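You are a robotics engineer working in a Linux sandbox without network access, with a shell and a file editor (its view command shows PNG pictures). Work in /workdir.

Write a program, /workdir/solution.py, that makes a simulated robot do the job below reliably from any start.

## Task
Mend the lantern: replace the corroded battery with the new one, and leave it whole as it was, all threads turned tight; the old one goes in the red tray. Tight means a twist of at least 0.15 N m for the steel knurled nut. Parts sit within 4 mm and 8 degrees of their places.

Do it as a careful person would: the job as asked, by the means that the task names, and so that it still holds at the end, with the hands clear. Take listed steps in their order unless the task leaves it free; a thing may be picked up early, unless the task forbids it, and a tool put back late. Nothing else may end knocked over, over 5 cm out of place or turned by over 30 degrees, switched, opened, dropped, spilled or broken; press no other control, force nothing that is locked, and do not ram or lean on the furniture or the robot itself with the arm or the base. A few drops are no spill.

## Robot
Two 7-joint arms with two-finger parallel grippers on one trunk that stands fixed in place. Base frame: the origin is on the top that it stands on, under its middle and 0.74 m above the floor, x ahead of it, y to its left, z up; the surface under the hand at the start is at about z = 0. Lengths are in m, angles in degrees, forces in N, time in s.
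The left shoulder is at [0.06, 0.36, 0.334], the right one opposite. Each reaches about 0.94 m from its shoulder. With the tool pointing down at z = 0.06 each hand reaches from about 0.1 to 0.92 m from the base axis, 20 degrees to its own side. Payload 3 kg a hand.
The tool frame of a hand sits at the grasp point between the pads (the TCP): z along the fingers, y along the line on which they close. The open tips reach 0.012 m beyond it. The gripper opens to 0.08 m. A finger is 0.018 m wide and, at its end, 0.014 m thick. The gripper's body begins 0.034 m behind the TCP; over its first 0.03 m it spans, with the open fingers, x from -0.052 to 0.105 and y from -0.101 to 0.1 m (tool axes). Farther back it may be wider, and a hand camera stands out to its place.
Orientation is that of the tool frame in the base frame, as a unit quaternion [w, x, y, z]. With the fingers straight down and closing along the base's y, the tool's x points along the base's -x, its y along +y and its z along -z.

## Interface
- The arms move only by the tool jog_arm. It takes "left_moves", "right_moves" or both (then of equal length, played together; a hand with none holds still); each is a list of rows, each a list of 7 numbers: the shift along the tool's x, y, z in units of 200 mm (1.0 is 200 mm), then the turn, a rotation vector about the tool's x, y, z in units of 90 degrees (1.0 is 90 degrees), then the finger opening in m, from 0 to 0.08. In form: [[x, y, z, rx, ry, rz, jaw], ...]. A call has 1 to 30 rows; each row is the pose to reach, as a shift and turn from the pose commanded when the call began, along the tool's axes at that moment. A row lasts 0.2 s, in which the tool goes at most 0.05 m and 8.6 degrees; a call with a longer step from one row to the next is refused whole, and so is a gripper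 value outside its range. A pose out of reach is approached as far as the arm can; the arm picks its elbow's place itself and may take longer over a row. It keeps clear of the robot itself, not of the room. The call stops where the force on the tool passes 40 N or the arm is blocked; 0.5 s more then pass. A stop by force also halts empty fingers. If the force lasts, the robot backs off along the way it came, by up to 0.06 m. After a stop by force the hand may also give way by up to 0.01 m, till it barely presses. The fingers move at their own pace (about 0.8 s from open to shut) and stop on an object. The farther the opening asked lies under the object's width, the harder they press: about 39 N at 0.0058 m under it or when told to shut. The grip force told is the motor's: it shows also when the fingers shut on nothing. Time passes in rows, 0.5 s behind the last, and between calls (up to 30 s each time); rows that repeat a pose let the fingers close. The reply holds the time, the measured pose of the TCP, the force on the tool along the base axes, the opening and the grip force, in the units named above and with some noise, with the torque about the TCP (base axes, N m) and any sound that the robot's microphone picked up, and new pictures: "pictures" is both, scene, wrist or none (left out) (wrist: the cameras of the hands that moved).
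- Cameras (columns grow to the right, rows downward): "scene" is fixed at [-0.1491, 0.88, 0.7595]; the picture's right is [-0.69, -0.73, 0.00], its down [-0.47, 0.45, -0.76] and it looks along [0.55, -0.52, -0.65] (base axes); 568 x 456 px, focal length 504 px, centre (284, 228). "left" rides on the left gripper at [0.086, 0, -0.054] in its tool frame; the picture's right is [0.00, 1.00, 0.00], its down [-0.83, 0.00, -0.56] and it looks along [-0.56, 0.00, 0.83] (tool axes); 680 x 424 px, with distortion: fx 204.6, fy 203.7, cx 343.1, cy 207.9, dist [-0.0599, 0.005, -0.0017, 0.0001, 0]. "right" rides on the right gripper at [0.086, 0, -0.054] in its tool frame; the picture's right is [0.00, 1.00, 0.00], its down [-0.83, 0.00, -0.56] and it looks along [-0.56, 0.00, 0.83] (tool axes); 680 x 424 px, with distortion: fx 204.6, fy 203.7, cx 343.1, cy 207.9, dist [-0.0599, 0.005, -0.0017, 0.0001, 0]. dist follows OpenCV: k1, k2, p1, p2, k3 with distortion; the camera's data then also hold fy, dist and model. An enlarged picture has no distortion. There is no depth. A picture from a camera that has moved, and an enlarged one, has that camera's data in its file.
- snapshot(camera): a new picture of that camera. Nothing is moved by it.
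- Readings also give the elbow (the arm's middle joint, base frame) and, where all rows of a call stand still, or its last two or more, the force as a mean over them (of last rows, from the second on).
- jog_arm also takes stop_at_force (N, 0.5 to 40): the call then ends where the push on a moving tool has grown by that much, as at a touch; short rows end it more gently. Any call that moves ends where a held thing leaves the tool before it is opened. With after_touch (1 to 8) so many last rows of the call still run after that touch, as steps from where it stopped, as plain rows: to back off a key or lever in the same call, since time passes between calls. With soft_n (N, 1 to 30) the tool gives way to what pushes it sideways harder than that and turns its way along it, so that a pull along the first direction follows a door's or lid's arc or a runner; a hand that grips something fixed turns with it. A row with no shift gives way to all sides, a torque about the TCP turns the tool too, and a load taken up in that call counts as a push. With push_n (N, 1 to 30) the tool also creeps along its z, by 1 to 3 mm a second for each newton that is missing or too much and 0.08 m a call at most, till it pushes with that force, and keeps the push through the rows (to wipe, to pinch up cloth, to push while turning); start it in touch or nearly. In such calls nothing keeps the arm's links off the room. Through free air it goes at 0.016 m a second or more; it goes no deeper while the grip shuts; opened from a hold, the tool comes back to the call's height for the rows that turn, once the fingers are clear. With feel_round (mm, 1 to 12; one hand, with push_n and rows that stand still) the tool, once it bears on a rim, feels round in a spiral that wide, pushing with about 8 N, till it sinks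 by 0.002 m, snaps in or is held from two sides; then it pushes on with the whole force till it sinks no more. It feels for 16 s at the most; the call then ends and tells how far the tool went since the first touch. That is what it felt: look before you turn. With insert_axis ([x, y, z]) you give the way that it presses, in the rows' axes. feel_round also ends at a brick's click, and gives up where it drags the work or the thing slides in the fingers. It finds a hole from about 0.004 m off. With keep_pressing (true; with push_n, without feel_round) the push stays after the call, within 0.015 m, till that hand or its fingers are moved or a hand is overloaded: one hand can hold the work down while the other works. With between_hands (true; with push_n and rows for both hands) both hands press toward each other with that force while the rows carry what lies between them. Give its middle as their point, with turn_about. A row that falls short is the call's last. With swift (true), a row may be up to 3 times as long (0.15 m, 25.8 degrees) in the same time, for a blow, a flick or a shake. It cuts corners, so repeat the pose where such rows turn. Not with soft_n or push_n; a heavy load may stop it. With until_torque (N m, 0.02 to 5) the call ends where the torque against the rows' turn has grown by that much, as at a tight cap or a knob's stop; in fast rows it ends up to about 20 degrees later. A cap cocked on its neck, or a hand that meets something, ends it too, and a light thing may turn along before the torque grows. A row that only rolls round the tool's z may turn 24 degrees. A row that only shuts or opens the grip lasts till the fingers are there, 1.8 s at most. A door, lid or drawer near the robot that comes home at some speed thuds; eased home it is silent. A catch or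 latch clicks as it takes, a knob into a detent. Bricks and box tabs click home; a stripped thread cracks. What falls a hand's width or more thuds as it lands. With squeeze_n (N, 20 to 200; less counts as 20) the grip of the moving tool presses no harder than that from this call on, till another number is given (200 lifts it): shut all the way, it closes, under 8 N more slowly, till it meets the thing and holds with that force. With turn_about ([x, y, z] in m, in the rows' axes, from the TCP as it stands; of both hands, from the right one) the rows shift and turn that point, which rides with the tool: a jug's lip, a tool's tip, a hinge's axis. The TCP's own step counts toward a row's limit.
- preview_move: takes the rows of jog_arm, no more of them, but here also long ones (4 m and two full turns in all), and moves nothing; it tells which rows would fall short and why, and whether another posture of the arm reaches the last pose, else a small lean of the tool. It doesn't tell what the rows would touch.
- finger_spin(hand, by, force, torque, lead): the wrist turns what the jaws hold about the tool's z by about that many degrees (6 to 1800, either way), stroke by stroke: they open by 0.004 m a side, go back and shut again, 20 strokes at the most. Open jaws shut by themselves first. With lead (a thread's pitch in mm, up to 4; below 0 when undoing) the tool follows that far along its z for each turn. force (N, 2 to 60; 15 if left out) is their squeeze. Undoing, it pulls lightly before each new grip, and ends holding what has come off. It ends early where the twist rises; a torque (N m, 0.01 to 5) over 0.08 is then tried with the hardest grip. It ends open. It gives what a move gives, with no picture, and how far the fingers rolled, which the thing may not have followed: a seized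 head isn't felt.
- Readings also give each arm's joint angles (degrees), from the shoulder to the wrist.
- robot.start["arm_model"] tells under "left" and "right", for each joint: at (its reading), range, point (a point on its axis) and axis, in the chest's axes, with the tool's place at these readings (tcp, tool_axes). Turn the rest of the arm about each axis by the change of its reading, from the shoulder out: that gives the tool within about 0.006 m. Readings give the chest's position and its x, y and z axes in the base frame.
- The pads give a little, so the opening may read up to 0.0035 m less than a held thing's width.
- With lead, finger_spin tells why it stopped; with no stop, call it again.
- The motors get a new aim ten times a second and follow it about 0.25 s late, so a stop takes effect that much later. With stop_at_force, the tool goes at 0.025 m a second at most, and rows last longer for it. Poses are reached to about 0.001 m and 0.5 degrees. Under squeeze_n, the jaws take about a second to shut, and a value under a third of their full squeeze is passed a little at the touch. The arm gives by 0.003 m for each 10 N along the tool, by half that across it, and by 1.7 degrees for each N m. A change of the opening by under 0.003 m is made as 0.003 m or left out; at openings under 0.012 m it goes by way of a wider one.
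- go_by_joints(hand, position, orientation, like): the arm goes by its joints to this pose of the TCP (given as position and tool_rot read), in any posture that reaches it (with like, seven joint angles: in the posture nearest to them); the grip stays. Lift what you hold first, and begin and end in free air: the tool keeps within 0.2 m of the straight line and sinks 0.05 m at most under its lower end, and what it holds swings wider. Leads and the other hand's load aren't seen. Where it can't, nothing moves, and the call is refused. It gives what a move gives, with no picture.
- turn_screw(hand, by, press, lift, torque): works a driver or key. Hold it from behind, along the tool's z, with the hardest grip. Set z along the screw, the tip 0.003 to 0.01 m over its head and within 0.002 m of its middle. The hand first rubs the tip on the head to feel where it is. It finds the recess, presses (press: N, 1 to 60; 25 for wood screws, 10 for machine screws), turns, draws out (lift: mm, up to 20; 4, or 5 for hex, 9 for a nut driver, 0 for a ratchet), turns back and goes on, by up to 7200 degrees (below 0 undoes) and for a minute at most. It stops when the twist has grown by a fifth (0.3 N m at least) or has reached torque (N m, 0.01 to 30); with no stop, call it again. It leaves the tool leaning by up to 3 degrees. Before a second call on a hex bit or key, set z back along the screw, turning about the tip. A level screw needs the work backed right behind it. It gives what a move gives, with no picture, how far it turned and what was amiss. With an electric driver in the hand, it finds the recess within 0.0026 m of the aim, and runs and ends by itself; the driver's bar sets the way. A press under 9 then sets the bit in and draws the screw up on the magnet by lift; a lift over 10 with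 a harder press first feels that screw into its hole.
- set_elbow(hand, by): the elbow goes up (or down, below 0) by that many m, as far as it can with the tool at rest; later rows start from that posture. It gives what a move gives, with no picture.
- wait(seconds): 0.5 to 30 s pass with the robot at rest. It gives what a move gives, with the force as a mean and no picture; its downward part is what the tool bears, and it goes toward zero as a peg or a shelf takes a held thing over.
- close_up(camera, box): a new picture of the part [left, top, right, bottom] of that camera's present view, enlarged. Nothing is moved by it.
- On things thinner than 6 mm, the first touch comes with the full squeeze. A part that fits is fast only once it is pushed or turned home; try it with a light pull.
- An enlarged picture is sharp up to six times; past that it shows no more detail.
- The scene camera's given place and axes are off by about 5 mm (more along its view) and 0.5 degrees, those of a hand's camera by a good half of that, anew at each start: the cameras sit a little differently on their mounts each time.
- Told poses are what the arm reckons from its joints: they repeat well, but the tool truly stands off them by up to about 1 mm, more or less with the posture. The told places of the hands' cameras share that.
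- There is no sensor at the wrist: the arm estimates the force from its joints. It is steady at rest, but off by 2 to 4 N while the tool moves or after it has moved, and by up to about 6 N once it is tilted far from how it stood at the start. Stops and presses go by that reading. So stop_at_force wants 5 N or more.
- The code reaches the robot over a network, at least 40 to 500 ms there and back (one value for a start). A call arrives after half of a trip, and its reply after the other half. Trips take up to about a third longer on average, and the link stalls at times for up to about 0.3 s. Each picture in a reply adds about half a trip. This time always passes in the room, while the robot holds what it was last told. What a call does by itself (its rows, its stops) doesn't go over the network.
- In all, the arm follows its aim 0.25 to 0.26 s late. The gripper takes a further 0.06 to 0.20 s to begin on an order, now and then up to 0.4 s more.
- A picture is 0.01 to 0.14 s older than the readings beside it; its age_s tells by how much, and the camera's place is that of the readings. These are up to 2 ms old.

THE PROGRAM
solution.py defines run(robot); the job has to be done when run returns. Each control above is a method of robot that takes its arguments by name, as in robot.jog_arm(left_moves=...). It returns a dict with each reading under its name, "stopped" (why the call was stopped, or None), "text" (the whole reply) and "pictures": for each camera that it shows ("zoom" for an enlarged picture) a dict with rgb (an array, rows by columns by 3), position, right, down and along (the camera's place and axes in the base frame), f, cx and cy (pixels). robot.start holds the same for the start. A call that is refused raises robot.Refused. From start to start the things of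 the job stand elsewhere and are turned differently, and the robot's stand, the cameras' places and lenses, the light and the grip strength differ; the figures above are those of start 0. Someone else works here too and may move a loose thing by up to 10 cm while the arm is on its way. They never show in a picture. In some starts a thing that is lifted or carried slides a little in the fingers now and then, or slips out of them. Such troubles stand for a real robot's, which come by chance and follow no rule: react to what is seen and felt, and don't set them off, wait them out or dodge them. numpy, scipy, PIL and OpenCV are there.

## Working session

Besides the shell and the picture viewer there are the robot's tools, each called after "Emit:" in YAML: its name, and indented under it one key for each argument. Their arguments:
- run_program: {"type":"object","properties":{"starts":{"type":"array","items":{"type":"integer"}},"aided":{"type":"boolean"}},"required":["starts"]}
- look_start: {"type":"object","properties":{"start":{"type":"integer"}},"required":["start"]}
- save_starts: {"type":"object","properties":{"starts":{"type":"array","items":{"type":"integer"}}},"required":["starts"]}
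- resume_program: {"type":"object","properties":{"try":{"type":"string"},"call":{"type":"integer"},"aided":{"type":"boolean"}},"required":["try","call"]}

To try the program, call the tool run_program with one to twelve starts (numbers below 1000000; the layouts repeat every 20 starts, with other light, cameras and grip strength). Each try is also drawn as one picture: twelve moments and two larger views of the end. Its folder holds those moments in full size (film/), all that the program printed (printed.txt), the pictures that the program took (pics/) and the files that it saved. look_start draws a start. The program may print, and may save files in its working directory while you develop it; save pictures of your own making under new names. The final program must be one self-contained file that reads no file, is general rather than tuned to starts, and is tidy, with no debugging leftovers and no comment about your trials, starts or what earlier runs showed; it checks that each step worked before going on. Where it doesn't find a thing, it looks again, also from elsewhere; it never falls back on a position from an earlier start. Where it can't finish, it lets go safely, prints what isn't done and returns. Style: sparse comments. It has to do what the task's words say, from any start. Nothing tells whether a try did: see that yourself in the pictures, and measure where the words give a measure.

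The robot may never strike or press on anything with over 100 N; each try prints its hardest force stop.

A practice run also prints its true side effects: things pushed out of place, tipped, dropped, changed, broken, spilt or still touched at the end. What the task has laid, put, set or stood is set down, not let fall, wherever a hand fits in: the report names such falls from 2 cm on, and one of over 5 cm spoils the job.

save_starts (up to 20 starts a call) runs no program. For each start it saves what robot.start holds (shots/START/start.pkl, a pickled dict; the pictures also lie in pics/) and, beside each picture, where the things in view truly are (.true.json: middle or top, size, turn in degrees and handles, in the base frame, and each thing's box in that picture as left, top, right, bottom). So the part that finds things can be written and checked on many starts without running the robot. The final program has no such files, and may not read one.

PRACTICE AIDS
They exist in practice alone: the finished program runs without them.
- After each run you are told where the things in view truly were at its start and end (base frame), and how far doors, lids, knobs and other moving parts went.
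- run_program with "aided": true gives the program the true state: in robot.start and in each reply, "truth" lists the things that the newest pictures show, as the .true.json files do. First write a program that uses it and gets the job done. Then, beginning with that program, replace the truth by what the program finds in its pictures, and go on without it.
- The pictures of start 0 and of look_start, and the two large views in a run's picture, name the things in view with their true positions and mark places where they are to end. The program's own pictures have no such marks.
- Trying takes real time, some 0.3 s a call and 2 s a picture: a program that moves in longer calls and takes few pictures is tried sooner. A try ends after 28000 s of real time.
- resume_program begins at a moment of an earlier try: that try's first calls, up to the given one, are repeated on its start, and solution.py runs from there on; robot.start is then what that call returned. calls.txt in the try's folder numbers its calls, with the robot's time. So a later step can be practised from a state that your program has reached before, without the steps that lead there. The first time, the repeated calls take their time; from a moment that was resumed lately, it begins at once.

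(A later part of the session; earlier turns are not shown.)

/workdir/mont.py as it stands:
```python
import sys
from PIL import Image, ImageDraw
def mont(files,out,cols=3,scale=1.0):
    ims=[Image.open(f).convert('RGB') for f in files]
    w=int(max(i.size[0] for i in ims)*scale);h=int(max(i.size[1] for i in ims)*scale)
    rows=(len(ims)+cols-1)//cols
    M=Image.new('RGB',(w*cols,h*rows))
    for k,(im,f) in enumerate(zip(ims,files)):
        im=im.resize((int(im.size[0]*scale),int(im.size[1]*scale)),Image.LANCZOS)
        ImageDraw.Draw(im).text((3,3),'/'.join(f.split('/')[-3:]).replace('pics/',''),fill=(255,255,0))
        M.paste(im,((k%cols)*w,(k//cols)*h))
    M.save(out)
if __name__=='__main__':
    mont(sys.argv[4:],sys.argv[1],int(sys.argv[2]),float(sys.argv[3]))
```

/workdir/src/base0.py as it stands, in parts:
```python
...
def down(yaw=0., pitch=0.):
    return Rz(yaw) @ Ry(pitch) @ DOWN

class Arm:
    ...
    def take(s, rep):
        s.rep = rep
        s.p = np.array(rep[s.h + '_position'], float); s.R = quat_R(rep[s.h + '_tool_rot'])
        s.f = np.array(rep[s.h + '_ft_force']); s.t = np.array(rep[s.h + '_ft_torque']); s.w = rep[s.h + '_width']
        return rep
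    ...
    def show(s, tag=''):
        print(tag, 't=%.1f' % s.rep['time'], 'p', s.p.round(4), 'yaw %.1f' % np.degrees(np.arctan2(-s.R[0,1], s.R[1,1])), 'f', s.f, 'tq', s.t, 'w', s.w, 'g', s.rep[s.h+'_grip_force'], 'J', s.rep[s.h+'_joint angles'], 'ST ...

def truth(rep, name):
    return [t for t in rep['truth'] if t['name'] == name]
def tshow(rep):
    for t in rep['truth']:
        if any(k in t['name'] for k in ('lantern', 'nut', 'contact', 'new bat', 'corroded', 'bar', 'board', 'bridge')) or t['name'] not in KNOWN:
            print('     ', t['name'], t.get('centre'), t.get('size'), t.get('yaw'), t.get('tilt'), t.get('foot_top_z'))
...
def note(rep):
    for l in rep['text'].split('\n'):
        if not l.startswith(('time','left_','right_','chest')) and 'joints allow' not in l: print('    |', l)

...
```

```bash
cd /workdir; cat runs/006_start0/printed.txt | sed 's/ J \[.*\] STOP/ /' | cut -c1-250
```

```text
 t=26.1 p [0.3701 0.4538 0.1466] yaw -89.8 f [ 0.5 -0.1 -0.7] tq [ 0.02 -0.01 -0.2 ] w 0.0324 g 0.1  None
 t=28.1 p [0.3698 0.4531 0.1461] yaw -128.2 f [-0.4  0.1 -1.3] tq [-0.13  0.11 -0.02] w 0.0294 g 0.1  None
0 t=36.7 p [0.3702 0.4529 0.1461] yaw -128.5 f [ 0.3  0.6 -0.7] tq [-0.19  0.05  0.03] w 0.0288 g 0.1  None
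      [('lantern ', [0.37, 0.41, 0.102], -89.0, 0), ('steel kn', [0.37, 0.453, 0.138], 113.0, 0), ('steel kn', [0.371, 0.367, 0.138], -89.0, 0)]
1 t=46.2 p [0.3699 0.4527 0.1458] yaw -128.3 f [ 0.7  0.4 -1.2] tq [ 0.    0.2  -0.08] w 0.0291 g 0.1  None
      [('lantern ', [0.37, 0.41, 0.102], -89.0, 0), ('steel kn', [0.37, 0.453, 0.139], -20.0, 0), ('steel kn', [0.371, 0.367, 0.138], -89.0, 0)]
2 t=56.9 p [0.3698 0.4532 0.1477] yaw -128.0 f [-0.4 -0.1 -0.4] tq [ 0.01 -0.12 -0.21] w 0.0286 g 0.0  None
      [('lantern ', [0.37, 0.41, 0.102], -89.0, 0), ('steel kn', [0.37, 0.453, 0.14], -156.0, 0), ('steel kn', [0.371, 0.367, 0.138], -89.0, 0)]
3 t=66.4 p [0.3704 0.4528 0.1484] yaw -128.0 f [-0.3  0.  -1.7] tq [ 0.   -0.1  -0.12] w 0.0289 g 0.2  None
      [('lantern ', [0.371, 0.41, 0.102], -89.0, 0), ('steel kn', [0.37, 0.453, 0.14], 53.0, 0), ('steel kn', [0.371, 0.367, 0.138], -89.0, 0)]
4 t=75.5 p [0.3708 0.4526 0.1486] yaw -127.9 f [ 0.3  0.2 -0.9] tq [-0.09 -0.03 -0.09] w 0.0291 g 0.1  None
      [('lantern ', [0.371, 0.41, 0.102], -89.0, 0), ('steel kn', [0.37, 0.453, 0.141], -89.0, 0), ('steel kn', [0.372, 0.367, 0.138], -89.0, 0)]
5 t=85.5 p [0.3695 0.453  0.1496] yaw -128.2 f [-0.8  0.7 -0.7] tq [-0.14 -0.02 -0.08] w 0.029 g 0.1  None
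      [('lantern ', [0.371, 0.411, 0.102], -88.0, 0), ('steel kn', [0.369, 0.454, 0.142], 130.0, 0), ('steel kn', [0.372, 0.368, 0.138], -88.0, 0)]
6 t=95.6 p [0.3699 0.4529 0.1507] yaw -127.9 f [-0.9  0.3 -0.3] tq [-0.11  0.06  0.17] w 0.0286 g 0.1  None
      [('lantern ', [0.371, 0.41, 0.102], -88.0, 0), ('steel kn', [0.37, 0.453, 0.142], -5.0, 0), ('steel kn', [0.373, 0.367, 0.138], -88.0, 0)]
7 t=104.5 p [0.3698 0.4531 0.1504] yaw -127.9 f [-0.5  0.4 -0.5] tq [-0.03 -0.01  0.09] w 0.029 g 0.0  None
      [('lantern ', [0.371, 0.41, 0.102], -88.0, 0), ('steel kn', [0.37, 0.453, 0.143], -147.0, 0), ('steel kn', [0.373, 0.367, 0.138], -88.0, 0)]
8 t=115.0 p [0.3703 0.4534 0.1518] yaw -127.9 f [ 0.  -0.7  0.4] tq [-0.06 -0.07  0.05] w 0.0287 g 0.1  None
      [('lantern ', [0.372, 0.411, 0.102], -87.0, 0), ('steel kn', [0.37, 0.454, 0.143], 81.0, 0), ('steel kn', [0.374, 0.368, 0.138], -87.0, 0)]
9 t=124.1 p [0.3703 0.4534 0.1518] yaw -128.0 f [0.3 0.6 0.1] tq [-0.12 -0.02 -0.05] w 0.029 g 0.0  None
      [('lantern ', [0.372, 0.411, 0.102], -87.0, 0), ('steel kn', [0.37, 0.454, 0.144], -56.0, 0), ('steel kn', [0.374, 0.368, 0.138], -87.0, 0)]
10 t=134.2 p [0.3697 0.4529 0.1523] yaw -127.9 f [ 0.  -0.4 -0.2] tq [0.01 0.03 0.21] w 0.0286 g 0.1  None
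      [('lantern ', [0.373, 0.411, 0.102], -87.0, 0), ('steel kn', [0.371, 0.454, 0.144], 173.0, 0), ('steel kn', [0.375, 0.368, 0.138], -87.0, 0)]
11 t=143.1 p [0.3698 0.4525 0.1524] yaw -128.0 f [ 0.8 -0.1 -0.6] tq [-0.07  0.01  0.09] w 0.0289 g 0.0  None
      [('lantern ', [0.373, 0.411, 0.102], -87.0, 0), ('steel kn', [0.37, 0.454, 0.144], 46.0, 0), ('steel kn', [0.375, 0.368, 0.138], -87.0, 0)]
12 t=152.8 p [0.3702 0.4525 0.1524] yaw -128.0 f [0.2 0.1 0.2] tq [-0.01 -0.02  0.13] w 0.029 g 0.1  None
      [('lantern ', [0.373, 0.411, 0.102], -87.0, 0), ('steel kn', [0.37, 0.454, 0.144], -84.0, 0), ('steel kn', [0.375, 0.368, 0.138], -86.0, 0)]
13 t=161.7 p [0.37   0.4525 0.1528] yaw -127.9 f [-0.7  0.3 -0.2] tq [-0.22 -0.17  0.02] w 0.0286 g 0.0  None
      [('lantern ', [0.372, 0.41, 0.102], -86.0, 0), ('steel kn', [0.369, 0.453, 0.144], 143.0, 0), ('steel kn', [0.375, 0.367, 0.138], -86.0, 0)]
real 169.1839063167572
```

```bash
cd /workdir; tail -3 runs/006_start0/calls.txt; cat >> src/base0.py <<'E'

def strokes(L, p, yaw, n, sign=1, amp=38, lead=0.001, opening=0.029):
    a0 = yaw - sign * amp
    p = np.array(p, float)
    L.go(p, down(a0), jaw=opening)
    while n > 0:
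        L.p, L.R = p.copy(), down(a0)
        rows = []
        for s in range(min(3, n)):
            rows += L.rows([(p, down(a0))], 0.0)
            for j in (1, 2, 3, 4):
                p = p + [0, 0, sign * lead * amp / 2 / 360]
                rows += L.rows([(p, down(a0 + sign * amp / 2 * j))], 0.0)
            rows += L.rows([(p, down(a0 + sign * amp * 2))], opening)
            for j in (3, 2, 1, 0):
                rows += L.rows([(p, down(a0 + sign * amp / 2 * j))], opening)
        n -= 3
        rep = L.take(L.r.jog_arm(**{L.h + '_moves': rows})); L.show(n); note(rep)
    return rep
E
cat src/base0.py - > solution.py <<'E'

def run(robot):
    L = Arm(robot, 'left')
    def go(*a, **k):
        rep = L.go(*a, **k); L.show(); note(rep); return rep
    def weigh(tag):
        rep = L.take(robot.wait(seconds=0.5)); L.show(tag); tshow(rep); return rep
    def nuts(rep):
        return sorted([np.array(t['centre']) for t in rep['truth'] if 'nut' in t['name']], key=lambda c: -c[2] + 0 * c[1])
    rep = go(R=down(-86), jaw=0.029)
    n = nuts(rep)[0]
    go(n + [0, 0, 0.0085]); go(jaw=0.0)
    go(L.p + [0, 0, 0.004], step=0.002); weigh('nut up 4')
    go(L.p + [0, 0, 0.016], step=0.004); weigh('nut up 20')
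    robot.close_up(camera='left', box=[243,200,443,380])
    go([0.385, 0.52, 0.18]); go([0.385, 0.52, 0.03], step=0.03)
    go([0.385, 0.52, 0.010], stop_at_force=6); go(jaw=0.032); rep = go([0.385, 0.52, 0.19], pictures='wrist'); tshow(rep)
    n = nuts(rep)[0]
    go([n[0], n[1], 0.19], down(-86)); go(n + [0, 0, 0.0085], step=0.015)
    rep = strokes(L, n + [0, 0, 0.0085], -86, 30)
    rep = go(R=down(-86), jaw=0.029)
    n = nuts(rep)[0]
    go(n + [0, 0, 0.0085]); go(jaw=0.0)
    go(L.p + [0, 0, 0.004], step=0.002); weigh('nut up 4')
    go(L.p + [0, 0, 0.016], step=0.004); weigh('nut up 20')
    go(L.p + [0, 0, 0.03]); go([0.385, 0.485 + 0.08, 0.2]); go([0.415, 0.555, 0.03], step=0.03)
    go([0.415, 0.555, 0.010], stop_at_force=6); go(jaw=0.032); rep = go([0.385, 0.52, 0.21], pictures='wrist'); tshow(rep)
    h = truth(rep, 'lantern handle')[0]; c = np.array(h['centre'])
    go([c[0], c[1], 0.21], down(h['yaw'] + 90), jaw=0.04, pictures='wrist')
    robot.close_up(camera='left', box=[223,100,463,280])
    go([c[0], c[1], 0.163], step=0.015); go(jaw=0); weigh('handle')
    robot.close_up(camera='left', box=[223,150,463,330])
    go(L.p + [0, 0, 0.006], step=0.002); weigh('handle up 6')
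    go(L.p + [0, 0, 0.026], step=0.004, pictures='both'); weigh('handle up 32')
    robot.close_up(camera='left', box=[223,150,463,330])
E
```

```text
33 152.8 s jog_arm
34 161.7 s jog_arm
35 162.1 s close_up
```

Emit:
resume_program:
  try: "006_start0"
  call: 34
  aided: true

```text
start 0: the program ran to its end; ended at 314 s after 50 calls; force stops 1, the hardest at 40 N; side effects: ln handle is still touched; picture: runs/007_start0/film.png
truly, at the start (base frame, m): orange lantern middle [0.285, 0.407, 0.074], turned -96.0 degrees; new battery middle [0.262, 0.219, 0.053], turned -92.0 degrees; lantern hood middle [0.308, 0.405, 0.101], turned -96.0 degrees; lantern handle middle [0.308, 0.405, 0.147], turned -96.0 degrees; steel knurled nut middle [0.313, 0.447, 0.138], turned -96.0 degrees; steel knurled nut middle [0.304, 0.362, 0.138], turned -96.0 degrees; scrap tray top [0.312, 0.608, 0.004], turned -81.0 degrees; leaflet middle [0.582, -0.12, 0.133], turned -90.0 degrees; long valve cover middle [0.398, 0.03, 0.007], turned -90.0 degrees; leaflet middle [0.546, 0.417, 0.133], turned -90.0 degrees; red tray middle [0.312, 0.608, 0.015], turned -81.0 degrees; refilled battery middle [0.298, -0.12, 0.058], turned -90.0 degrees; rubber valve cap middle [0.283, 0.002, 0.006], turned -90.0 degrees; rubber valve cap middle [0.283, 0.048, 0.006], turned -90.0 degrees; rubber valve cap middle [0.283, 0.094, 0.006], turned -90.0 degrees
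truly, at the end (base frame, m): orange lantern middle [0.348, 0.409, 0.074], turned -85.0 degrees; new battery middle [0.262, 0.219, 0.053], turned -92.0 degrees; contact bridge middle [0.37, 0.412, 0.111], turned -85.0 degrees; lantern hood middle [0.37, 0.411, 0.102], turned -85.0 degrees; lantern handle middle [0.37, 0.412, 0.179], turned -85.0 degrees; steel knurled nut middle [0.384, 0.52, 0.007], turned 140.0 degrees; steel knurled nut middle [0.407, 0.5, 0.011], turned 80.0 degrees; scrap tray top [0.311, 0.608, 0.004], turned -81.0 degrees; leaflet middle [0.557, 0.417, 0.133], turned -92.0 degrees; red bolt carton middle [0.408, 0.284, 0.01], turned -98.0 degrees; red tray middle [0.311, 0.608, 0.015], turned -81.0 degrees; leaflet middle [0.582, -0.12, 0.133], turned -90.0 degrees; long valve cover middle [0.398, 0.03, 0.007], turned -90.0 degrees; rubber valve cap middle [0.283, 0.094, 0.006], turned -90.0 degrees; refilled battery middle [0.298, -0.12, 0.058], turned -90.0 degrees; rubber valve cap middle [0.283, 0.048, 0.006], turned -90.0 degrees
truly, parts that move: flat brown box inner wall turns from 90 (shut) to 0 (open) degrees: 0 at the start, 0 to 0 on the way, 0 at the end; flat brown box right front ear turns from 90 (shut) to 0 (open) degrees: -0 at the start, -0 to -0 on the way, -0 at the end; flat brown box wall top turns from 90 (shut) to 0 (open) degrees: -0 at the start, -0 to -0 on the way, -0 at the end; flat brown box front wall turns from 90 (shut) to 0 (open) degrees: -0 at the start, -0 to -0 on the way, -0 at the end
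 0.2] tq [-0.22 -0.08 -0.15] w 0.016 g 38.7 J [-10.3, -22.0, 1.3, 171.3, 0.6, 30.5, -4.9] STOP None
    | stops so far: 1, the hardest at 40 N
handle t=306.3 p [0.3699 0.4109 0.1631] yaw 4.7 f [-0.3 -0.4  0.1] tq [-0.2  -0.09 -0.14] w 0.016 g 39.3 J [-10.3, -22.0, 1.3, 171.3, 0.6, 30.5, -5.0] STOP None
      orange lantern [0.348, 0.409, 0.074] [0.104, 0.104, 0.147] -85.0 0 [0.0, 0.147]
      new battery [0.262, 0.219, 0.053] [0.047, 0.047, 0.106] -92.0 0 [0.0, 0.106]
      lantern hood [0.37, 0.411, 0.102] [0.106, 0.058, 0.047] -85.0 0 [0.078, 0.125]
      lantern handle [0.37, 0.411, 0.147] [0.104, 0.084, 0.044] -85.0 0 [0.125, 0.169]
      steel knurled nut [0.384, 0.52, 0.007] [0.022, 0.022, 0.014] 140.0 0 [0.0, 0.014]
      steel knurled nut [0.407, 0.5, 0.011] [0.022, 0.022, 0.014] 80.0 90 [-0.002, 0.024]
 t=308.5 p [0.3695 0.4109 0.1691] yaw 4.7 f [ 1.1  0.  -1.9] tq [-0.15  0.05 -0.11] w 0.016 g 39.1 J [-10.3, -23.4, 1.3, 171.1, 0.6, 32.0, -4.9] STOP None
    | stops so far: 1, the hardest at 40 N
handle up 6 t=309.8 p [0.3695 0.4109 0.1691] yaw 4.7 f [ 1.1  0.1 -2. ] tq [-0.17  0.07 -0.12] w 0.016 g 39.6 J [-10.3, -23.4, 1.3, 171.1, 0.6, 32.0, -4.9] STOP None
      orange lantern [0.348, 0.409, 0.074] [0.104, 0.104, 0.147] -85.0 0 [0.0, 0.147]
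      new battery [0.262, 0.219, 0.053] [0.047, 0.047, 0.106] -92.0 0 [0.0, 0.106]
      lantern hood [0.37, 0.411, 0.102] [0.106, 0.058, 0.047] -85.0 0 [0.078, 0.125]
      lantern handle [0.37, 0.411, 0.153] [0.104, 0.084, 0.044] -85.0 0 [0.131, 0.175]
      steel knurled nut [0.384, 0.52, 0.007] [0.022, 0.022, 0.014] 140.0 0 [0.0, 0.014]
 t=312.1 p [0.3697 0.4116 0.1954] yaw 4.7 f [ 0.7 -1.  -1.2] tq [ 0.09  0.03 -0.06] w 0.016 g 38.9 J [-10.3, -28.5, 1.1, 170.0, 0.6, 38.3, -5.0] STOP None
    | stops so far: 1, the hardest at 40 N
handle up 32 t=313.8 p [0.3697 0.4116 0.1952] yaw 4.7 f [ 0.7 -1.  -1.2] tq [ 0.09  0.03 -0.09] w 0.016 g 39.4 J [-10.3, -28.5, 1.1, 170.0, 0.6, 38.3, -5.0] STOP None
      orange lantern [0.348, 0.409, 0.074] [0.104, 0.104, 0.147] -85.0 0 [0.0, 0.147]
      new battery [0.262, 0.219, 0.053] [0.047, 0.047, 0.106] -92.0 0 [0.0, 0.106]
      lantern hood [0.37, 0.411, 0.102] [0.106, 0.058, 0.047] -85.0 0 [0.078, 0.125]
      lantern handle [0.37, 0.412, 0.179] [0.104, 0.084, 0.044] -85.0 0 [0.157, 0.201]
      steel knurled nut [0.384, 0.52, 0.007] [0.022, 0.022, 0.014] 140.0 0 [0.0, 0.014]
      steel knurled nut [0.407, 0.5, 0.011] [0.022, 0.022, 0.014] 80.0 90 [-0.002, 0.024]
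```

```bash
cd /workdir; ls runs; cat runs/007_start0/printed.txt | sed 's/ J \[.*\] STOP/ /' | cut -c1-250
```

```text
002_start0
003_start0
004_start0
005_start0
006_start0
007_start0
 t=163.8 p [0.3698 0.453  0.1524] yaw -85.5 f [-0.1 -0.5  0.1] tq [-0.01 -0.02  0.16] w 0.0286 g 0.1  None
 t=164.8 p [0.3695 0.4522 0.1527] yaw -85.8 f [-0.4 -0.2 -0.3] tq [-0.04 -0.09  0.13] w 0.0286 g 0.1  None
 t=166.1 p [0.3698 0.4522 0.1527] yaw -85.8 f [ 0.6 -0.3 -0.3] tq [-0.03 -0.18  0.06] w 0.0206 g 38.8  None
 t=167.5 p [0.3693 0.4523 0.156 ] yaw -85.8 f [ 1.4 -0.1 -2.7] tq [-0.19  0.1  -0.06] w 0.0206 g 38.9  None
nut up 4 t=168.9 p [0.3693 0.4523 0.156 ] yaw -85.8 f [ 1.4  0.1 -2.6] tq [-0.16  0.1  -0.09] w 0.0206 g 39.1  None
      orange lantern [0.349, 0.409, 0.074] [0.104, 0.104, 0.147] -86.0 0 [0.0, 0.147]
      new battery [0.262, 0.219, 0.053] [0.047, 0.047, 0.106] -92.0 0 [0.0, 0.106]
      lantern hood [0.372, 0.41, 0.102] [0.106, 0.058, 0.047] -86.0 0 [0.078, 0.125]
      lantern handle [0.372, 0.41, 0.147] [0.104, 0.084, 0.044] -86.0 0 [0.125, 0.169]
      steel knurled nut [0.369, 0.453, 0.148] [0.022, 0.022, 0.014] 141.0 0 [0.141, 0.155]
      steel knurled nut [0.375, 0.368, 0.138] [0.022, 0.022, 0.014] -86.0 0 [0.131, 0.145]
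 t=170.5 p [0.3691 0.4524 0.1729] yaw -85.8 f [-0.7  0.1 -1.6] tq [-0.04  0.01 -0.07] w 0.0206 g 38.9  None
nut up 20 t=171.9 p [0.3692 0.4524 0.1728] yaw -85.8 f [-0.6  0.  -1.5] tq [-0.07  0.04 -0.07] w 0.0206 g 38.8  None
      orange lantern [0.349, 0.409, 0.074] [0.104, 0.104, 0.147] -86.0 0 [0.0, 0.147]
      new battery [0.262, 0.219, 0.053] [0.047, 0.047, 0.106] -92.0 0 [0.0, 0.106]
      lantern hood [0.372, 0.41, 0.102] [0.106, 0.058, 0.047] -86.0 0 [0.078, 0.125]
      lantern handle [0.372, 0.41, 0.147] [0.104, 0.084, 0.044] -86.0 0 [0.125, 0.169]
      steel knurled nut [0.368, 0.453, 0.164] [0.022, 0.022, 0.014] 141.0 0 [0.157, 0.171]
      steel knurled nut [0.375, 0.368, 0.138] [0.022, 0.022, 0.014] -86.0 0 [0.131, 0.145]
 t=173.9 p [0.3845 0.5209 0.1792] yaw -85.8 f [ 0.2 -1.7 -1. ] tq [ 0.13 -0.13 -0.05] w 0.0206 g 39.0  None
 t=175.7 p [0.3858 0.5188 0.0299] yaw -85.8 f [-0.1 -0.8 -1. ] tq [0.12 0.02 0.04] w 0.0206 g 39.2  None
 t=177.3 p [0.3855 0.5194 0.0218] yaw -85.8 f [ 0.5 -1.8 -1.3] tq [0.06 0.16 0.07] w 0.0206 g 38.5  stopped in row 1 (left hand): the force on the tool changed by as much as was asked; the commanded pose now lies on the row's line, as far along as th
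    | stopped in row 1 (left hand): the force on the tool changed by as much as was asked; the commanded pose now lies on the row's line, as far along as the tool got
 t=178.6 p [0.3855 0.5194 0.0219] yaw -85.8 f [ 0.7 -1.7 -1. ] tq [0.09 0.18 0.08] w 0.0316 g 0.0  None
 t=180.6 p [0.3842 0.5206 0.1901] yaw -85.7 f [ 0.2 -0.7 -0.8] tq [-0.09  0.05 -0.01] w 0.0316 g 0.1  None
      orange lantern [0.349, 0.409, 0.074] [0.104, 0.104, 0.147] -86.0 0 [0.0, 0.147]
      new battery [0.262, 0.219, 0.053] [0.047, 0.047, 0.106] -92.0 0 [0.0, 0.106]
      lantern hood [0.372, 0.41, 0.102] [0.106, 0.058, 0.047] -86.0 0 [0.078, 0.125]
      lantern handle [0.372, 0.41, 0.147] [0.104, 0.084, 0.044] -86.0 0 [0.125, 0.169]
      steel knurled nut [0.385, 0.52, 0.007] [0.022, 0.022, 0.014] 141.0 0 [0.0, 0.014]
      steel knurled nut [0.375, 0.368, 0.138] [0.022, 0.022, 0.014] -86.0 0 [0.131, 0.145]
 t=182.4 p [0.3747 0.3669 0.1898] yaw -86.1 f [-0.2 -0.6 -1.1] tq [ 0.03  0.08 -0.03] w 0.0316 g 0.1  None
 t=183.9 p [0.3753 0.3683 0.1461] yaw -86.2 f [-0.4 -0.6 -0.1] tq [0.16 0.   0.16] w 0.0316 g 0.1  None
27 t=195.2 p [0.3746 0.368  0.1477] yaw -124.1 f [-0.1  0.8 -0.5] tq [-0.14 -0.06  0.04] w 0.0287 g 0.0  None
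24 t=204.4 p [0.3748 0.3675 0.148 ] yaw -124.3 f [ 1.   0.4 -0.6] tq [-0.12  0.13  0.02] w 0.0289 g 0.1  None
21 t=213.3 p [0.375  0.3681 0.1487] yaw -124.5 f [-0.8 -0.2  0.9] tq [-0.04 -0.07 -0.08] w 0.0289 g 0.0  None
18 t=222.3 p [0.3749 0.3684 0.1488] yaw -124.2 f [ 0.  -0.5 -0.8] tq [-0.02 -0.12  0.07] w 0.0287 g 0.1  None
15 t=231.2 p [0.375  0.3683 0.1497] yaw -124.2 f [ 1.  -0.6 -0.9] tq [-0.07  0.05  0.05] w 0.029 g 0.1  None
12 t=240.4 p [0.375  0.368  0.1499] yaw -124.2 f [ 0.4 -0.7 -0.4] tq [ 0.1  -0.02 -0.02] w 0.0286 g 0.1  None
9 t=249.5 p [0.3751 0.368  0.1513] yaw -124.1 f [-0.3 -0.3 -1. ] tq [-0.02 -0.03 -0.11] w 0.029 g 0.0  None
6 t=258.9 p [0.375  0.3682 0.1513] yaw -123.9 f [ 0.6 -0.7  0. ] tq [0.03 0.08 0.09] w 0.0287 g 0.1  None
3 t=268.2 p [0.3752 0.3678 0.1522] yaw -124.1 f [ 0.9  0.1 -0.5] tq [-0.04  0.06  0.06] w 0.029 g 0.1  None
0 t=277.4 p [0.3749 0.3678 0.1524] yaw -124.5 f [ 0.6 -0.6  0.2] tq [-0.03  0.   -0.08] w 0.0287 g 0.0  None
 t=279.2 p [0.375  0.3681 0.1522] yaw -85.2 f [ 0.9 -1.   0.8] tq [-0.09  0.03 -0.1 ] w 0.0287 g 0.2  None
 t=280.3 p [0.3735 0.3678 0.1536] yaw -85.5 f [ 0.1 -0.8 -1.4] tq [-0.09 -0.06 -0.1 ] w 0.0287 g 0.1  None
 t=281.6 p [0.3738 0.3678 0.1535] yaw -85.5 f [ 1.7 -1.1 -1.8] tq [-0.02 -0.03 -0.13] w 0.021 g 39.0  None
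 t=283.0 p [0.3744 0.3679 0.1571] yaw -85.5 f [-0.3 -0.5 -1.6] tq [-0.05 -0.17 -0.03] w 0.021 g 39.0  None
nut up 4 t=284.4 p [0.3744 0.3679 0.1571] yaw -85.5 f [-0.7 -0.4 -1.7] tq [-0.06 -0.17 -0.03] w 0.021 g 38.5  None
      orange lantern [0.348, 0.409, 0.074] [0.104, 0.104, 0.147] -85.0 0 [0.0, 0.147]
      new battery [0.262, 0.219, 0.053] [0.047, 0.047, 0.106] -92.0 0 [0.0, 0.106]
      lantern hood [0.37, 0.411, 0.102] [0.106, 0.058, 0.047] -85.0 0 [0.078, 0.125]
      lantern handle [0.37, 0.411, 0.147] [0.104, 0.084, 0.044] -85.0 0 [0.125, 0.169]
      steel knurled nut [0.385, 0.52, 0.007] [0.022, 0.022, 0.014] 141.0 0 [0.0, 0.014]
      steel knurled nut [0.374, 0.368, 0.148] [0.022, 0.022, 0.014] 1.0 0 [0.141, 0.155]
 t=286.0 p [0.3738 0.3681 0.173 ] yaw -85.5 f [-0.2 -0.6  0.2] tq [ 0.   -0.05  0.04] w 0.021 g 39.3  None
nut up 20 t=287.4 p [0.3738 0.3681 0.1729] yaw -85.5 f [-0.1 -0.7  0.2] tq [-0.04 -0.04  0.03] w 0.021 g 39.3  None
      orange lantern [0.348, 0.409, 0.074] [0.104, 0.104, 0.147] -85.0 0 [0.0, 0.147]
      new battery [0.262, 0.219, 0.053] [0.047, 0.047, 0.106] -92.0 0 [0.0, 0.106]
      lantern hood [0.37, 0.411, 0.102] [0.106, 0.058, 0.047] -85.0 0 [0.078, 0.125]
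      lantern handle [0.37, 0.411, 0.147] [0.104, 0.084, 0.044] -85.0 0 [0.125, 0.169]
      steel knurled nut [0.385, 0.52, 0.007] [0.022, 0.022, 0.014] 141.0 0 [0.0, 0.014]
      steel knurled nut [0.373, 0.368, 0.164] [0.022, 0.022, 0.014] 1.0 0 [0.157, 0.171]
 t=288.4 p [0.3735 0.3679 0.2037] yaw -85.5 f [ 1.  -0.9 -0.7] tq [0.05 0.13 0.05] w 0.021 g 39.4  None
 t=290.4 p [0.3846 0.5658 0.1991] yaw -85.4 f [ 0.4 -1.6 -0.7] tq [ 0.1   0.13 -0.13] w 0.021 g 39.1  None
 t=292.5 p [0.4094 0.5565 0.0603] yaw -85.2 f [-0.2 -0.2 -0.5] tq [-0.09 -0.01 -0.01] w 0.021 g 38.9  stopped in row 6 (left hand): the force on the tool passed its limit at 40 N (the readings are from after the stop); the commanded pose is now the m
    | stops so far: 1, the hardest at 40 N
    | stopped in row 6 (left hand): the force on the tool passed its limit at 40 N (the readings are from after the stop); the commanded pose is now the measured one
 t=294.6 p [0.411  0.5559 0.0443] yaw -85.2 f [ 1.3 -1.  -0.5] tq [ 0.07  0.06 -0.04] w 0.021 g 39.7  stopped in row 2 (left hand): the force on the tool changed by as much as was asked; the commanded pose now lies on the row's line, as far along as 
    | stops so far: 1, the hardest at 40 N
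    | stopped in row 2 (left hand): the force on the tool changed by as much as was asked; the commanded pose now lies on the row's line, as far along as the tool got
 t=295.8 p [0.4109 0.5557 0.0448] yaw -85.2 f [ 0.1 -1.6  0.7] tq [ 0.19  0.03 -0.06] w 0.032 g 0.1  None
    | stops so far: 1, the hardest at 40 N
 t=297.7 p [0.3844 0.5208 0.2095] yaw -85.2 f [-0.4 -0.3 -0.8] tq [-0.18 -0.02 -0.02] w 0.032 g 0.2  None
    | stops so far: 1, the hardest at 40 N
      orange lantern [0.348, 0.409, 0.074] [0.104, 0.104, 0.147] -85.0 0 [0.0, 0.147]
      new battery [0.262, 0.219, 0.053] [0.047, 0.047, 0.106] -92.0 0 [0.0, 0.106]
      lantern hood [0.37, 0.411, 0.102] [0.106, 0.058, 0.047] -85.0 0 [0.078, 0.125]
      lantern handle [0.37, 0.411, 0.147] [0.104, 0.084, 0.044] -85.0 0 [0.125, 0.169]
      steel knurled nut [0.384, 0.52, 0.007] [0.022, 0.022, 0.014] 140.0 0 [0.0, 0.014]
      steel knurled nut [0.407, 0.5, 0.011] [0.022, 0.022, 0.014] 80.0 90 [-0.002, 0.024]
 t=301.1 p [0.3707 0.4109 0.2095] yaw 5.0 f [ 0.8  0.5 -0.5] tq [ 0.    0.09 -0.09] w 0.04 g 0.1  None
    | stops so far: 1, the hardest at 40 N
 t=303.4 p [0.3701 0.411  0.163 ] yaw 4.7 f [-0.4 -0.5  0. ] tq [-0.22 -0.05 -0.15] w 0.04 g 0.0  None
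    | stops so far: 1, the hardest at 40 N
 t=304.9 p [0.37   0.411  0.1631] yaw 4.7 f [-0.4 -0.4  0.2] tq [-0.22 -0.08 -0.15] w 0.016 g 38.7  None
    | stops so far: 1, the hardest at 40 N
handle t=306.3 p [0.3699 0.4109 0.1631] yaw 4.7 f [-0.3 -0.4  0.1] tq [-0.2  -0.09 -0.14] w 0.016 g 39.3  None
      orange lantern [0.348, 0.409, 0.074] [0.104, 0.104, 0.147] -85.0 0 [0.0, 0.147]
      new battery [0.262, 0.219, 0.053] [0.047, 0.047, 0.106] -92.0 0 [0.0, 0.106]
      lantern hood [0.37, 0.411, 0.102] [0.106, 0.058, 0.047] -85.0 0 [0.078, 0.125]
      lantern handle [0.37, 0.411, 0.147] [0.104, 0.084, 0.044] -85.0 0 [0.125, 0.169]
      steel knurled nut [0.384, 0.52, 0.007] [0.022, 0.022, 0.014] 140.0 0 [0.0, 0.014]
      steel knurled nut [0.407, 0.5, 0.011] [0.022, 0.022, 0.014] 80.0 90 [-0.002, 0.024]
 t=308.5 p [0.3695 0.4109 0.1691] yaw 4.7 f [ 1.1  0.  -1.9] tq [-0.15  0.05 -0.11] w 0.016 g 39.1  None
    | stops so far: 1, the hardest at 40 N
handle up 6 t=309.8 p [0.3695 0.4109 0.1691] yaw 4.7 f [ 1.1  0.1 -2. ] tq [-0.17  0.07 -0.12] w 0.016 g 39.6  None
      orange lantern [0.348, 0.409, 0.074] [0.104, 0.104, 0.147] -85.0 0 [0.0, 0.147]
      new battery [0.262, 0.219, 0.053] [0.047, 0.047, 0.106] -92.0 0 [0.0, 0.106]
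      lantern hood [0.37, 0.411, 0.102] [0.106, 0.058, 0.047] -85.0 0 [0.078, 0.125]
      lantern handle [0.37, 0.411, 0.153] [0.104, 0.084, 0.044] -85.0 0 [0.131, 0.175]
      steel knurled nut [0.384, 0.52, 0.007] [0.022, 0.022, 0.014] 140.0 0 [0.0, 0.014]
 t=312.1 p [0.3697 0.4116 0.1954] yaw 4.7 f [ 0.7 -1.  -1.2] tq [ 0.09  0.03 -0.06] w 0.016 g 38.9  None
    | stops so far: 1, the hardest at 40 N
handle up 32 t=313.8 p [0.3697 0.4116 0.1952] yaw 4.7 f [ 0.7 -1.  -1.2] tq [ 0.09  0.03 -0.09] w 0.016 g 39.4  None
      orange lantern [0.348, 0.409, 0.074] [0.104, 0.104, 0.147] -85.0 0 [0.0, 0.147]
      new battery [0.262, 0.219, 0.053] [0.047, 0.047, 0.106] -92.0 0 [0.0, 0.106]
      lantern hood [0.37, 0.411, 0.102] [0.106, 0.058, 0.047] -85.0 0 [0.078, 0.125]
      lantern handle [0.37, 0.412, 0.179] [0.104, 0.084, 0.044] -85.0 0 [0.157, 0.201]
      steel knurled nut [0.384, 0.52, 0.007] [0.022, 0.022, 0.014] 140.0 0 [0.0, 0.014]
      steel knurled nut [0.407, 0.5, 0.011] [0.022, 0.022, 0.014] 80.0 90 [-0.002, 0.024]
```

```bash
cd /workdir/runs/007_start0; tail -22 calls.txt | head -22; ls pics/*.png; cd pics; python3 /workdir/mont.py /workdir/v/a.png 2 1.2 $(ls *.png | grep -v 000_ | tail -8)
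```

```text
63 281.6 s jog_arm
64 283.0 s jog_arm
65 284.4 s wait
66 286.0 s jog_arm
67 287.4 s wait
68 288.4 s jog_arm
69 290.4 s jog_arm
70 292.5 s jog_arm
71 294.6 s jog_arm
72 295.8 s jog_arm
73 297.7 s jog_arm
74 301.1 s jog_arm
75 301.6 s close_up
76 303.4 s jog_arm
77 304.9 s jog_arm
78 306.3 s wait
79 306.6 s close_up
80 308.5 s jog_arm
81 309.8 s wait
82 312.1 s jog_arm
83 313.8 s wait
84 314.1 s close_up
pics/064_zoom.png
pics/069_left.png
pics/102_left.png
pics/103_left.png
pics/105_zoom.png
pics/109_zoom.png
pics/112_left.png
pics/112_scene.png
pics/114_zoom.png
```

View /workdir/v/a.png

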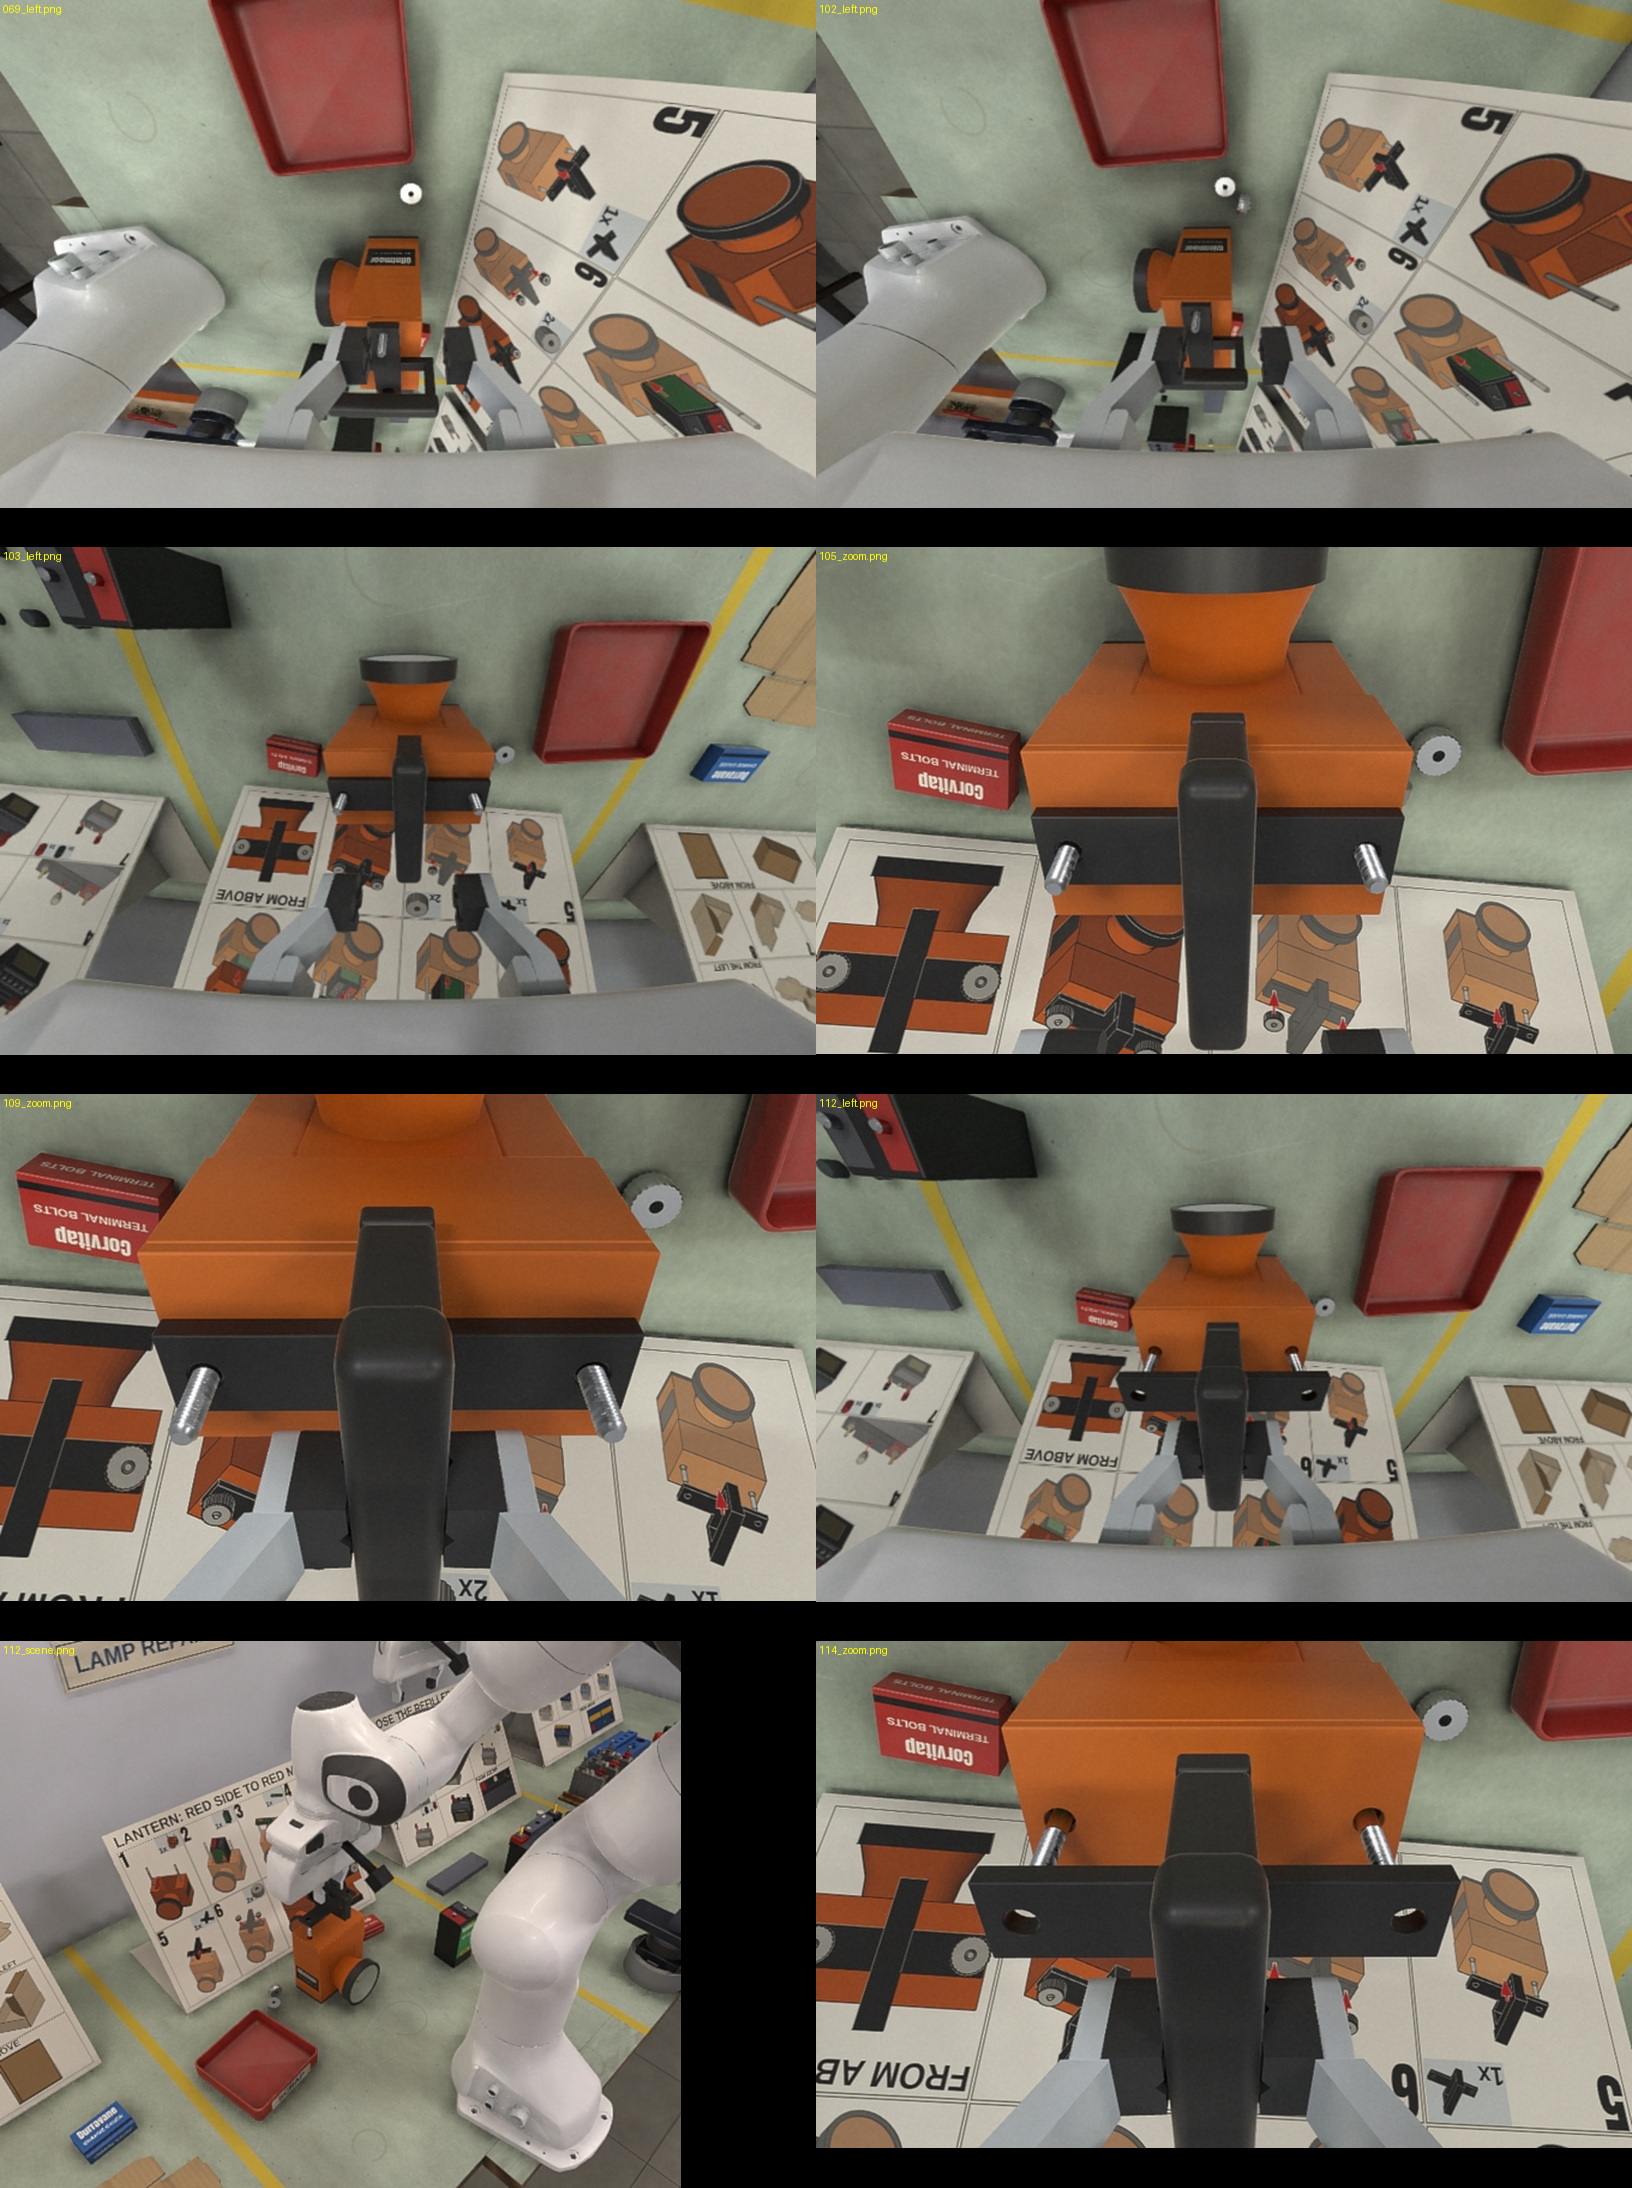

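```bash
cd /workdir; cat src/base0.py - > solution.py <<'E'

def run(robot):
    L = Arm(robot, 'left')
    def go(*a, **k):
        rep = L.go(*a, **k); L.show(); note(rep); return rep
    def weigh(tag):
        rep = L.take(robot.wait(seconds=0.5)); L.show(tag); tshow(rep); return rep
    def zoom(box=[223,130,463,330]): robot.close_up(camera='left', box=box)
    L.jaw = 0
    go([0.37, 0.45, 0.22]); go([0.30, 0.62, 0.22], down(20)); go([0.17, 0.68, 0.22], down(70), pictures='wrist')
    go([0.17, 0.68, 0.05], step=0.03); go([0.17, 0.68, 0.036], stop_at_force=6); go(jaw=0.04)
    go([0.17, 0.68, 0.22], pictures='both'); go([0.30, 0.62, 0.22], down(20), pictures='wrist')
    rep = go([0.37, 0.411, 0.22], down(5), jaw=0.078, pictures='wrist'); zoom([223,100,463,280])
    h = truth(rep, 'lantern hood')[0]; c = np.array(h['centre']); y = h['yaw']
    go([c[0], c[1], 0.17], down(y), pictures='wrist'); zoom()
    go([c[0], c[1], 0.117], step=0.015); go(jaw=0); weigh('hood'); zoom()
    go(L.p + [0, 0, 0.006], step=0.002); weigh('up 6')
    go(L.p + [0, 0, 0.03], step=0.004); weigh('up 36')
    go(L.p + [0, 0, 0.045], step=0.006, pictures='both'); weigh('up 81'); zoom([223,100,463,330])
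    go([0.36, 0.16, L.p[2]+0.01], down(-100), pictures='both')
    go([0.36, 0.16, 0.10], down(-100), pictures='both', step=0.02)
    go([0.36, 0.16, 0.035], stop_at_force=8); go(jaw=0.078); go([0.36, 0.16, 0.2], pictures='wrist')
    rep = go([0.37, 0.411, 0.20], down(5), jaw=0.04, pictures='both'); zoom([223,100,463,280]); tshow(rep)
    rep = go([0.42, 0.411, 0.20], down(5), jaw=0.04, pictures='wrist'); zoom([223,20,463,200])
    h = truth(rep, 'contact bridge')[0]; c = np.array(h['centre']); y = h['yaw']
    go([c[0], c[1], 0.17], down(y), pictures='wrist'); zoom()
E
```

```text
(no output)
```

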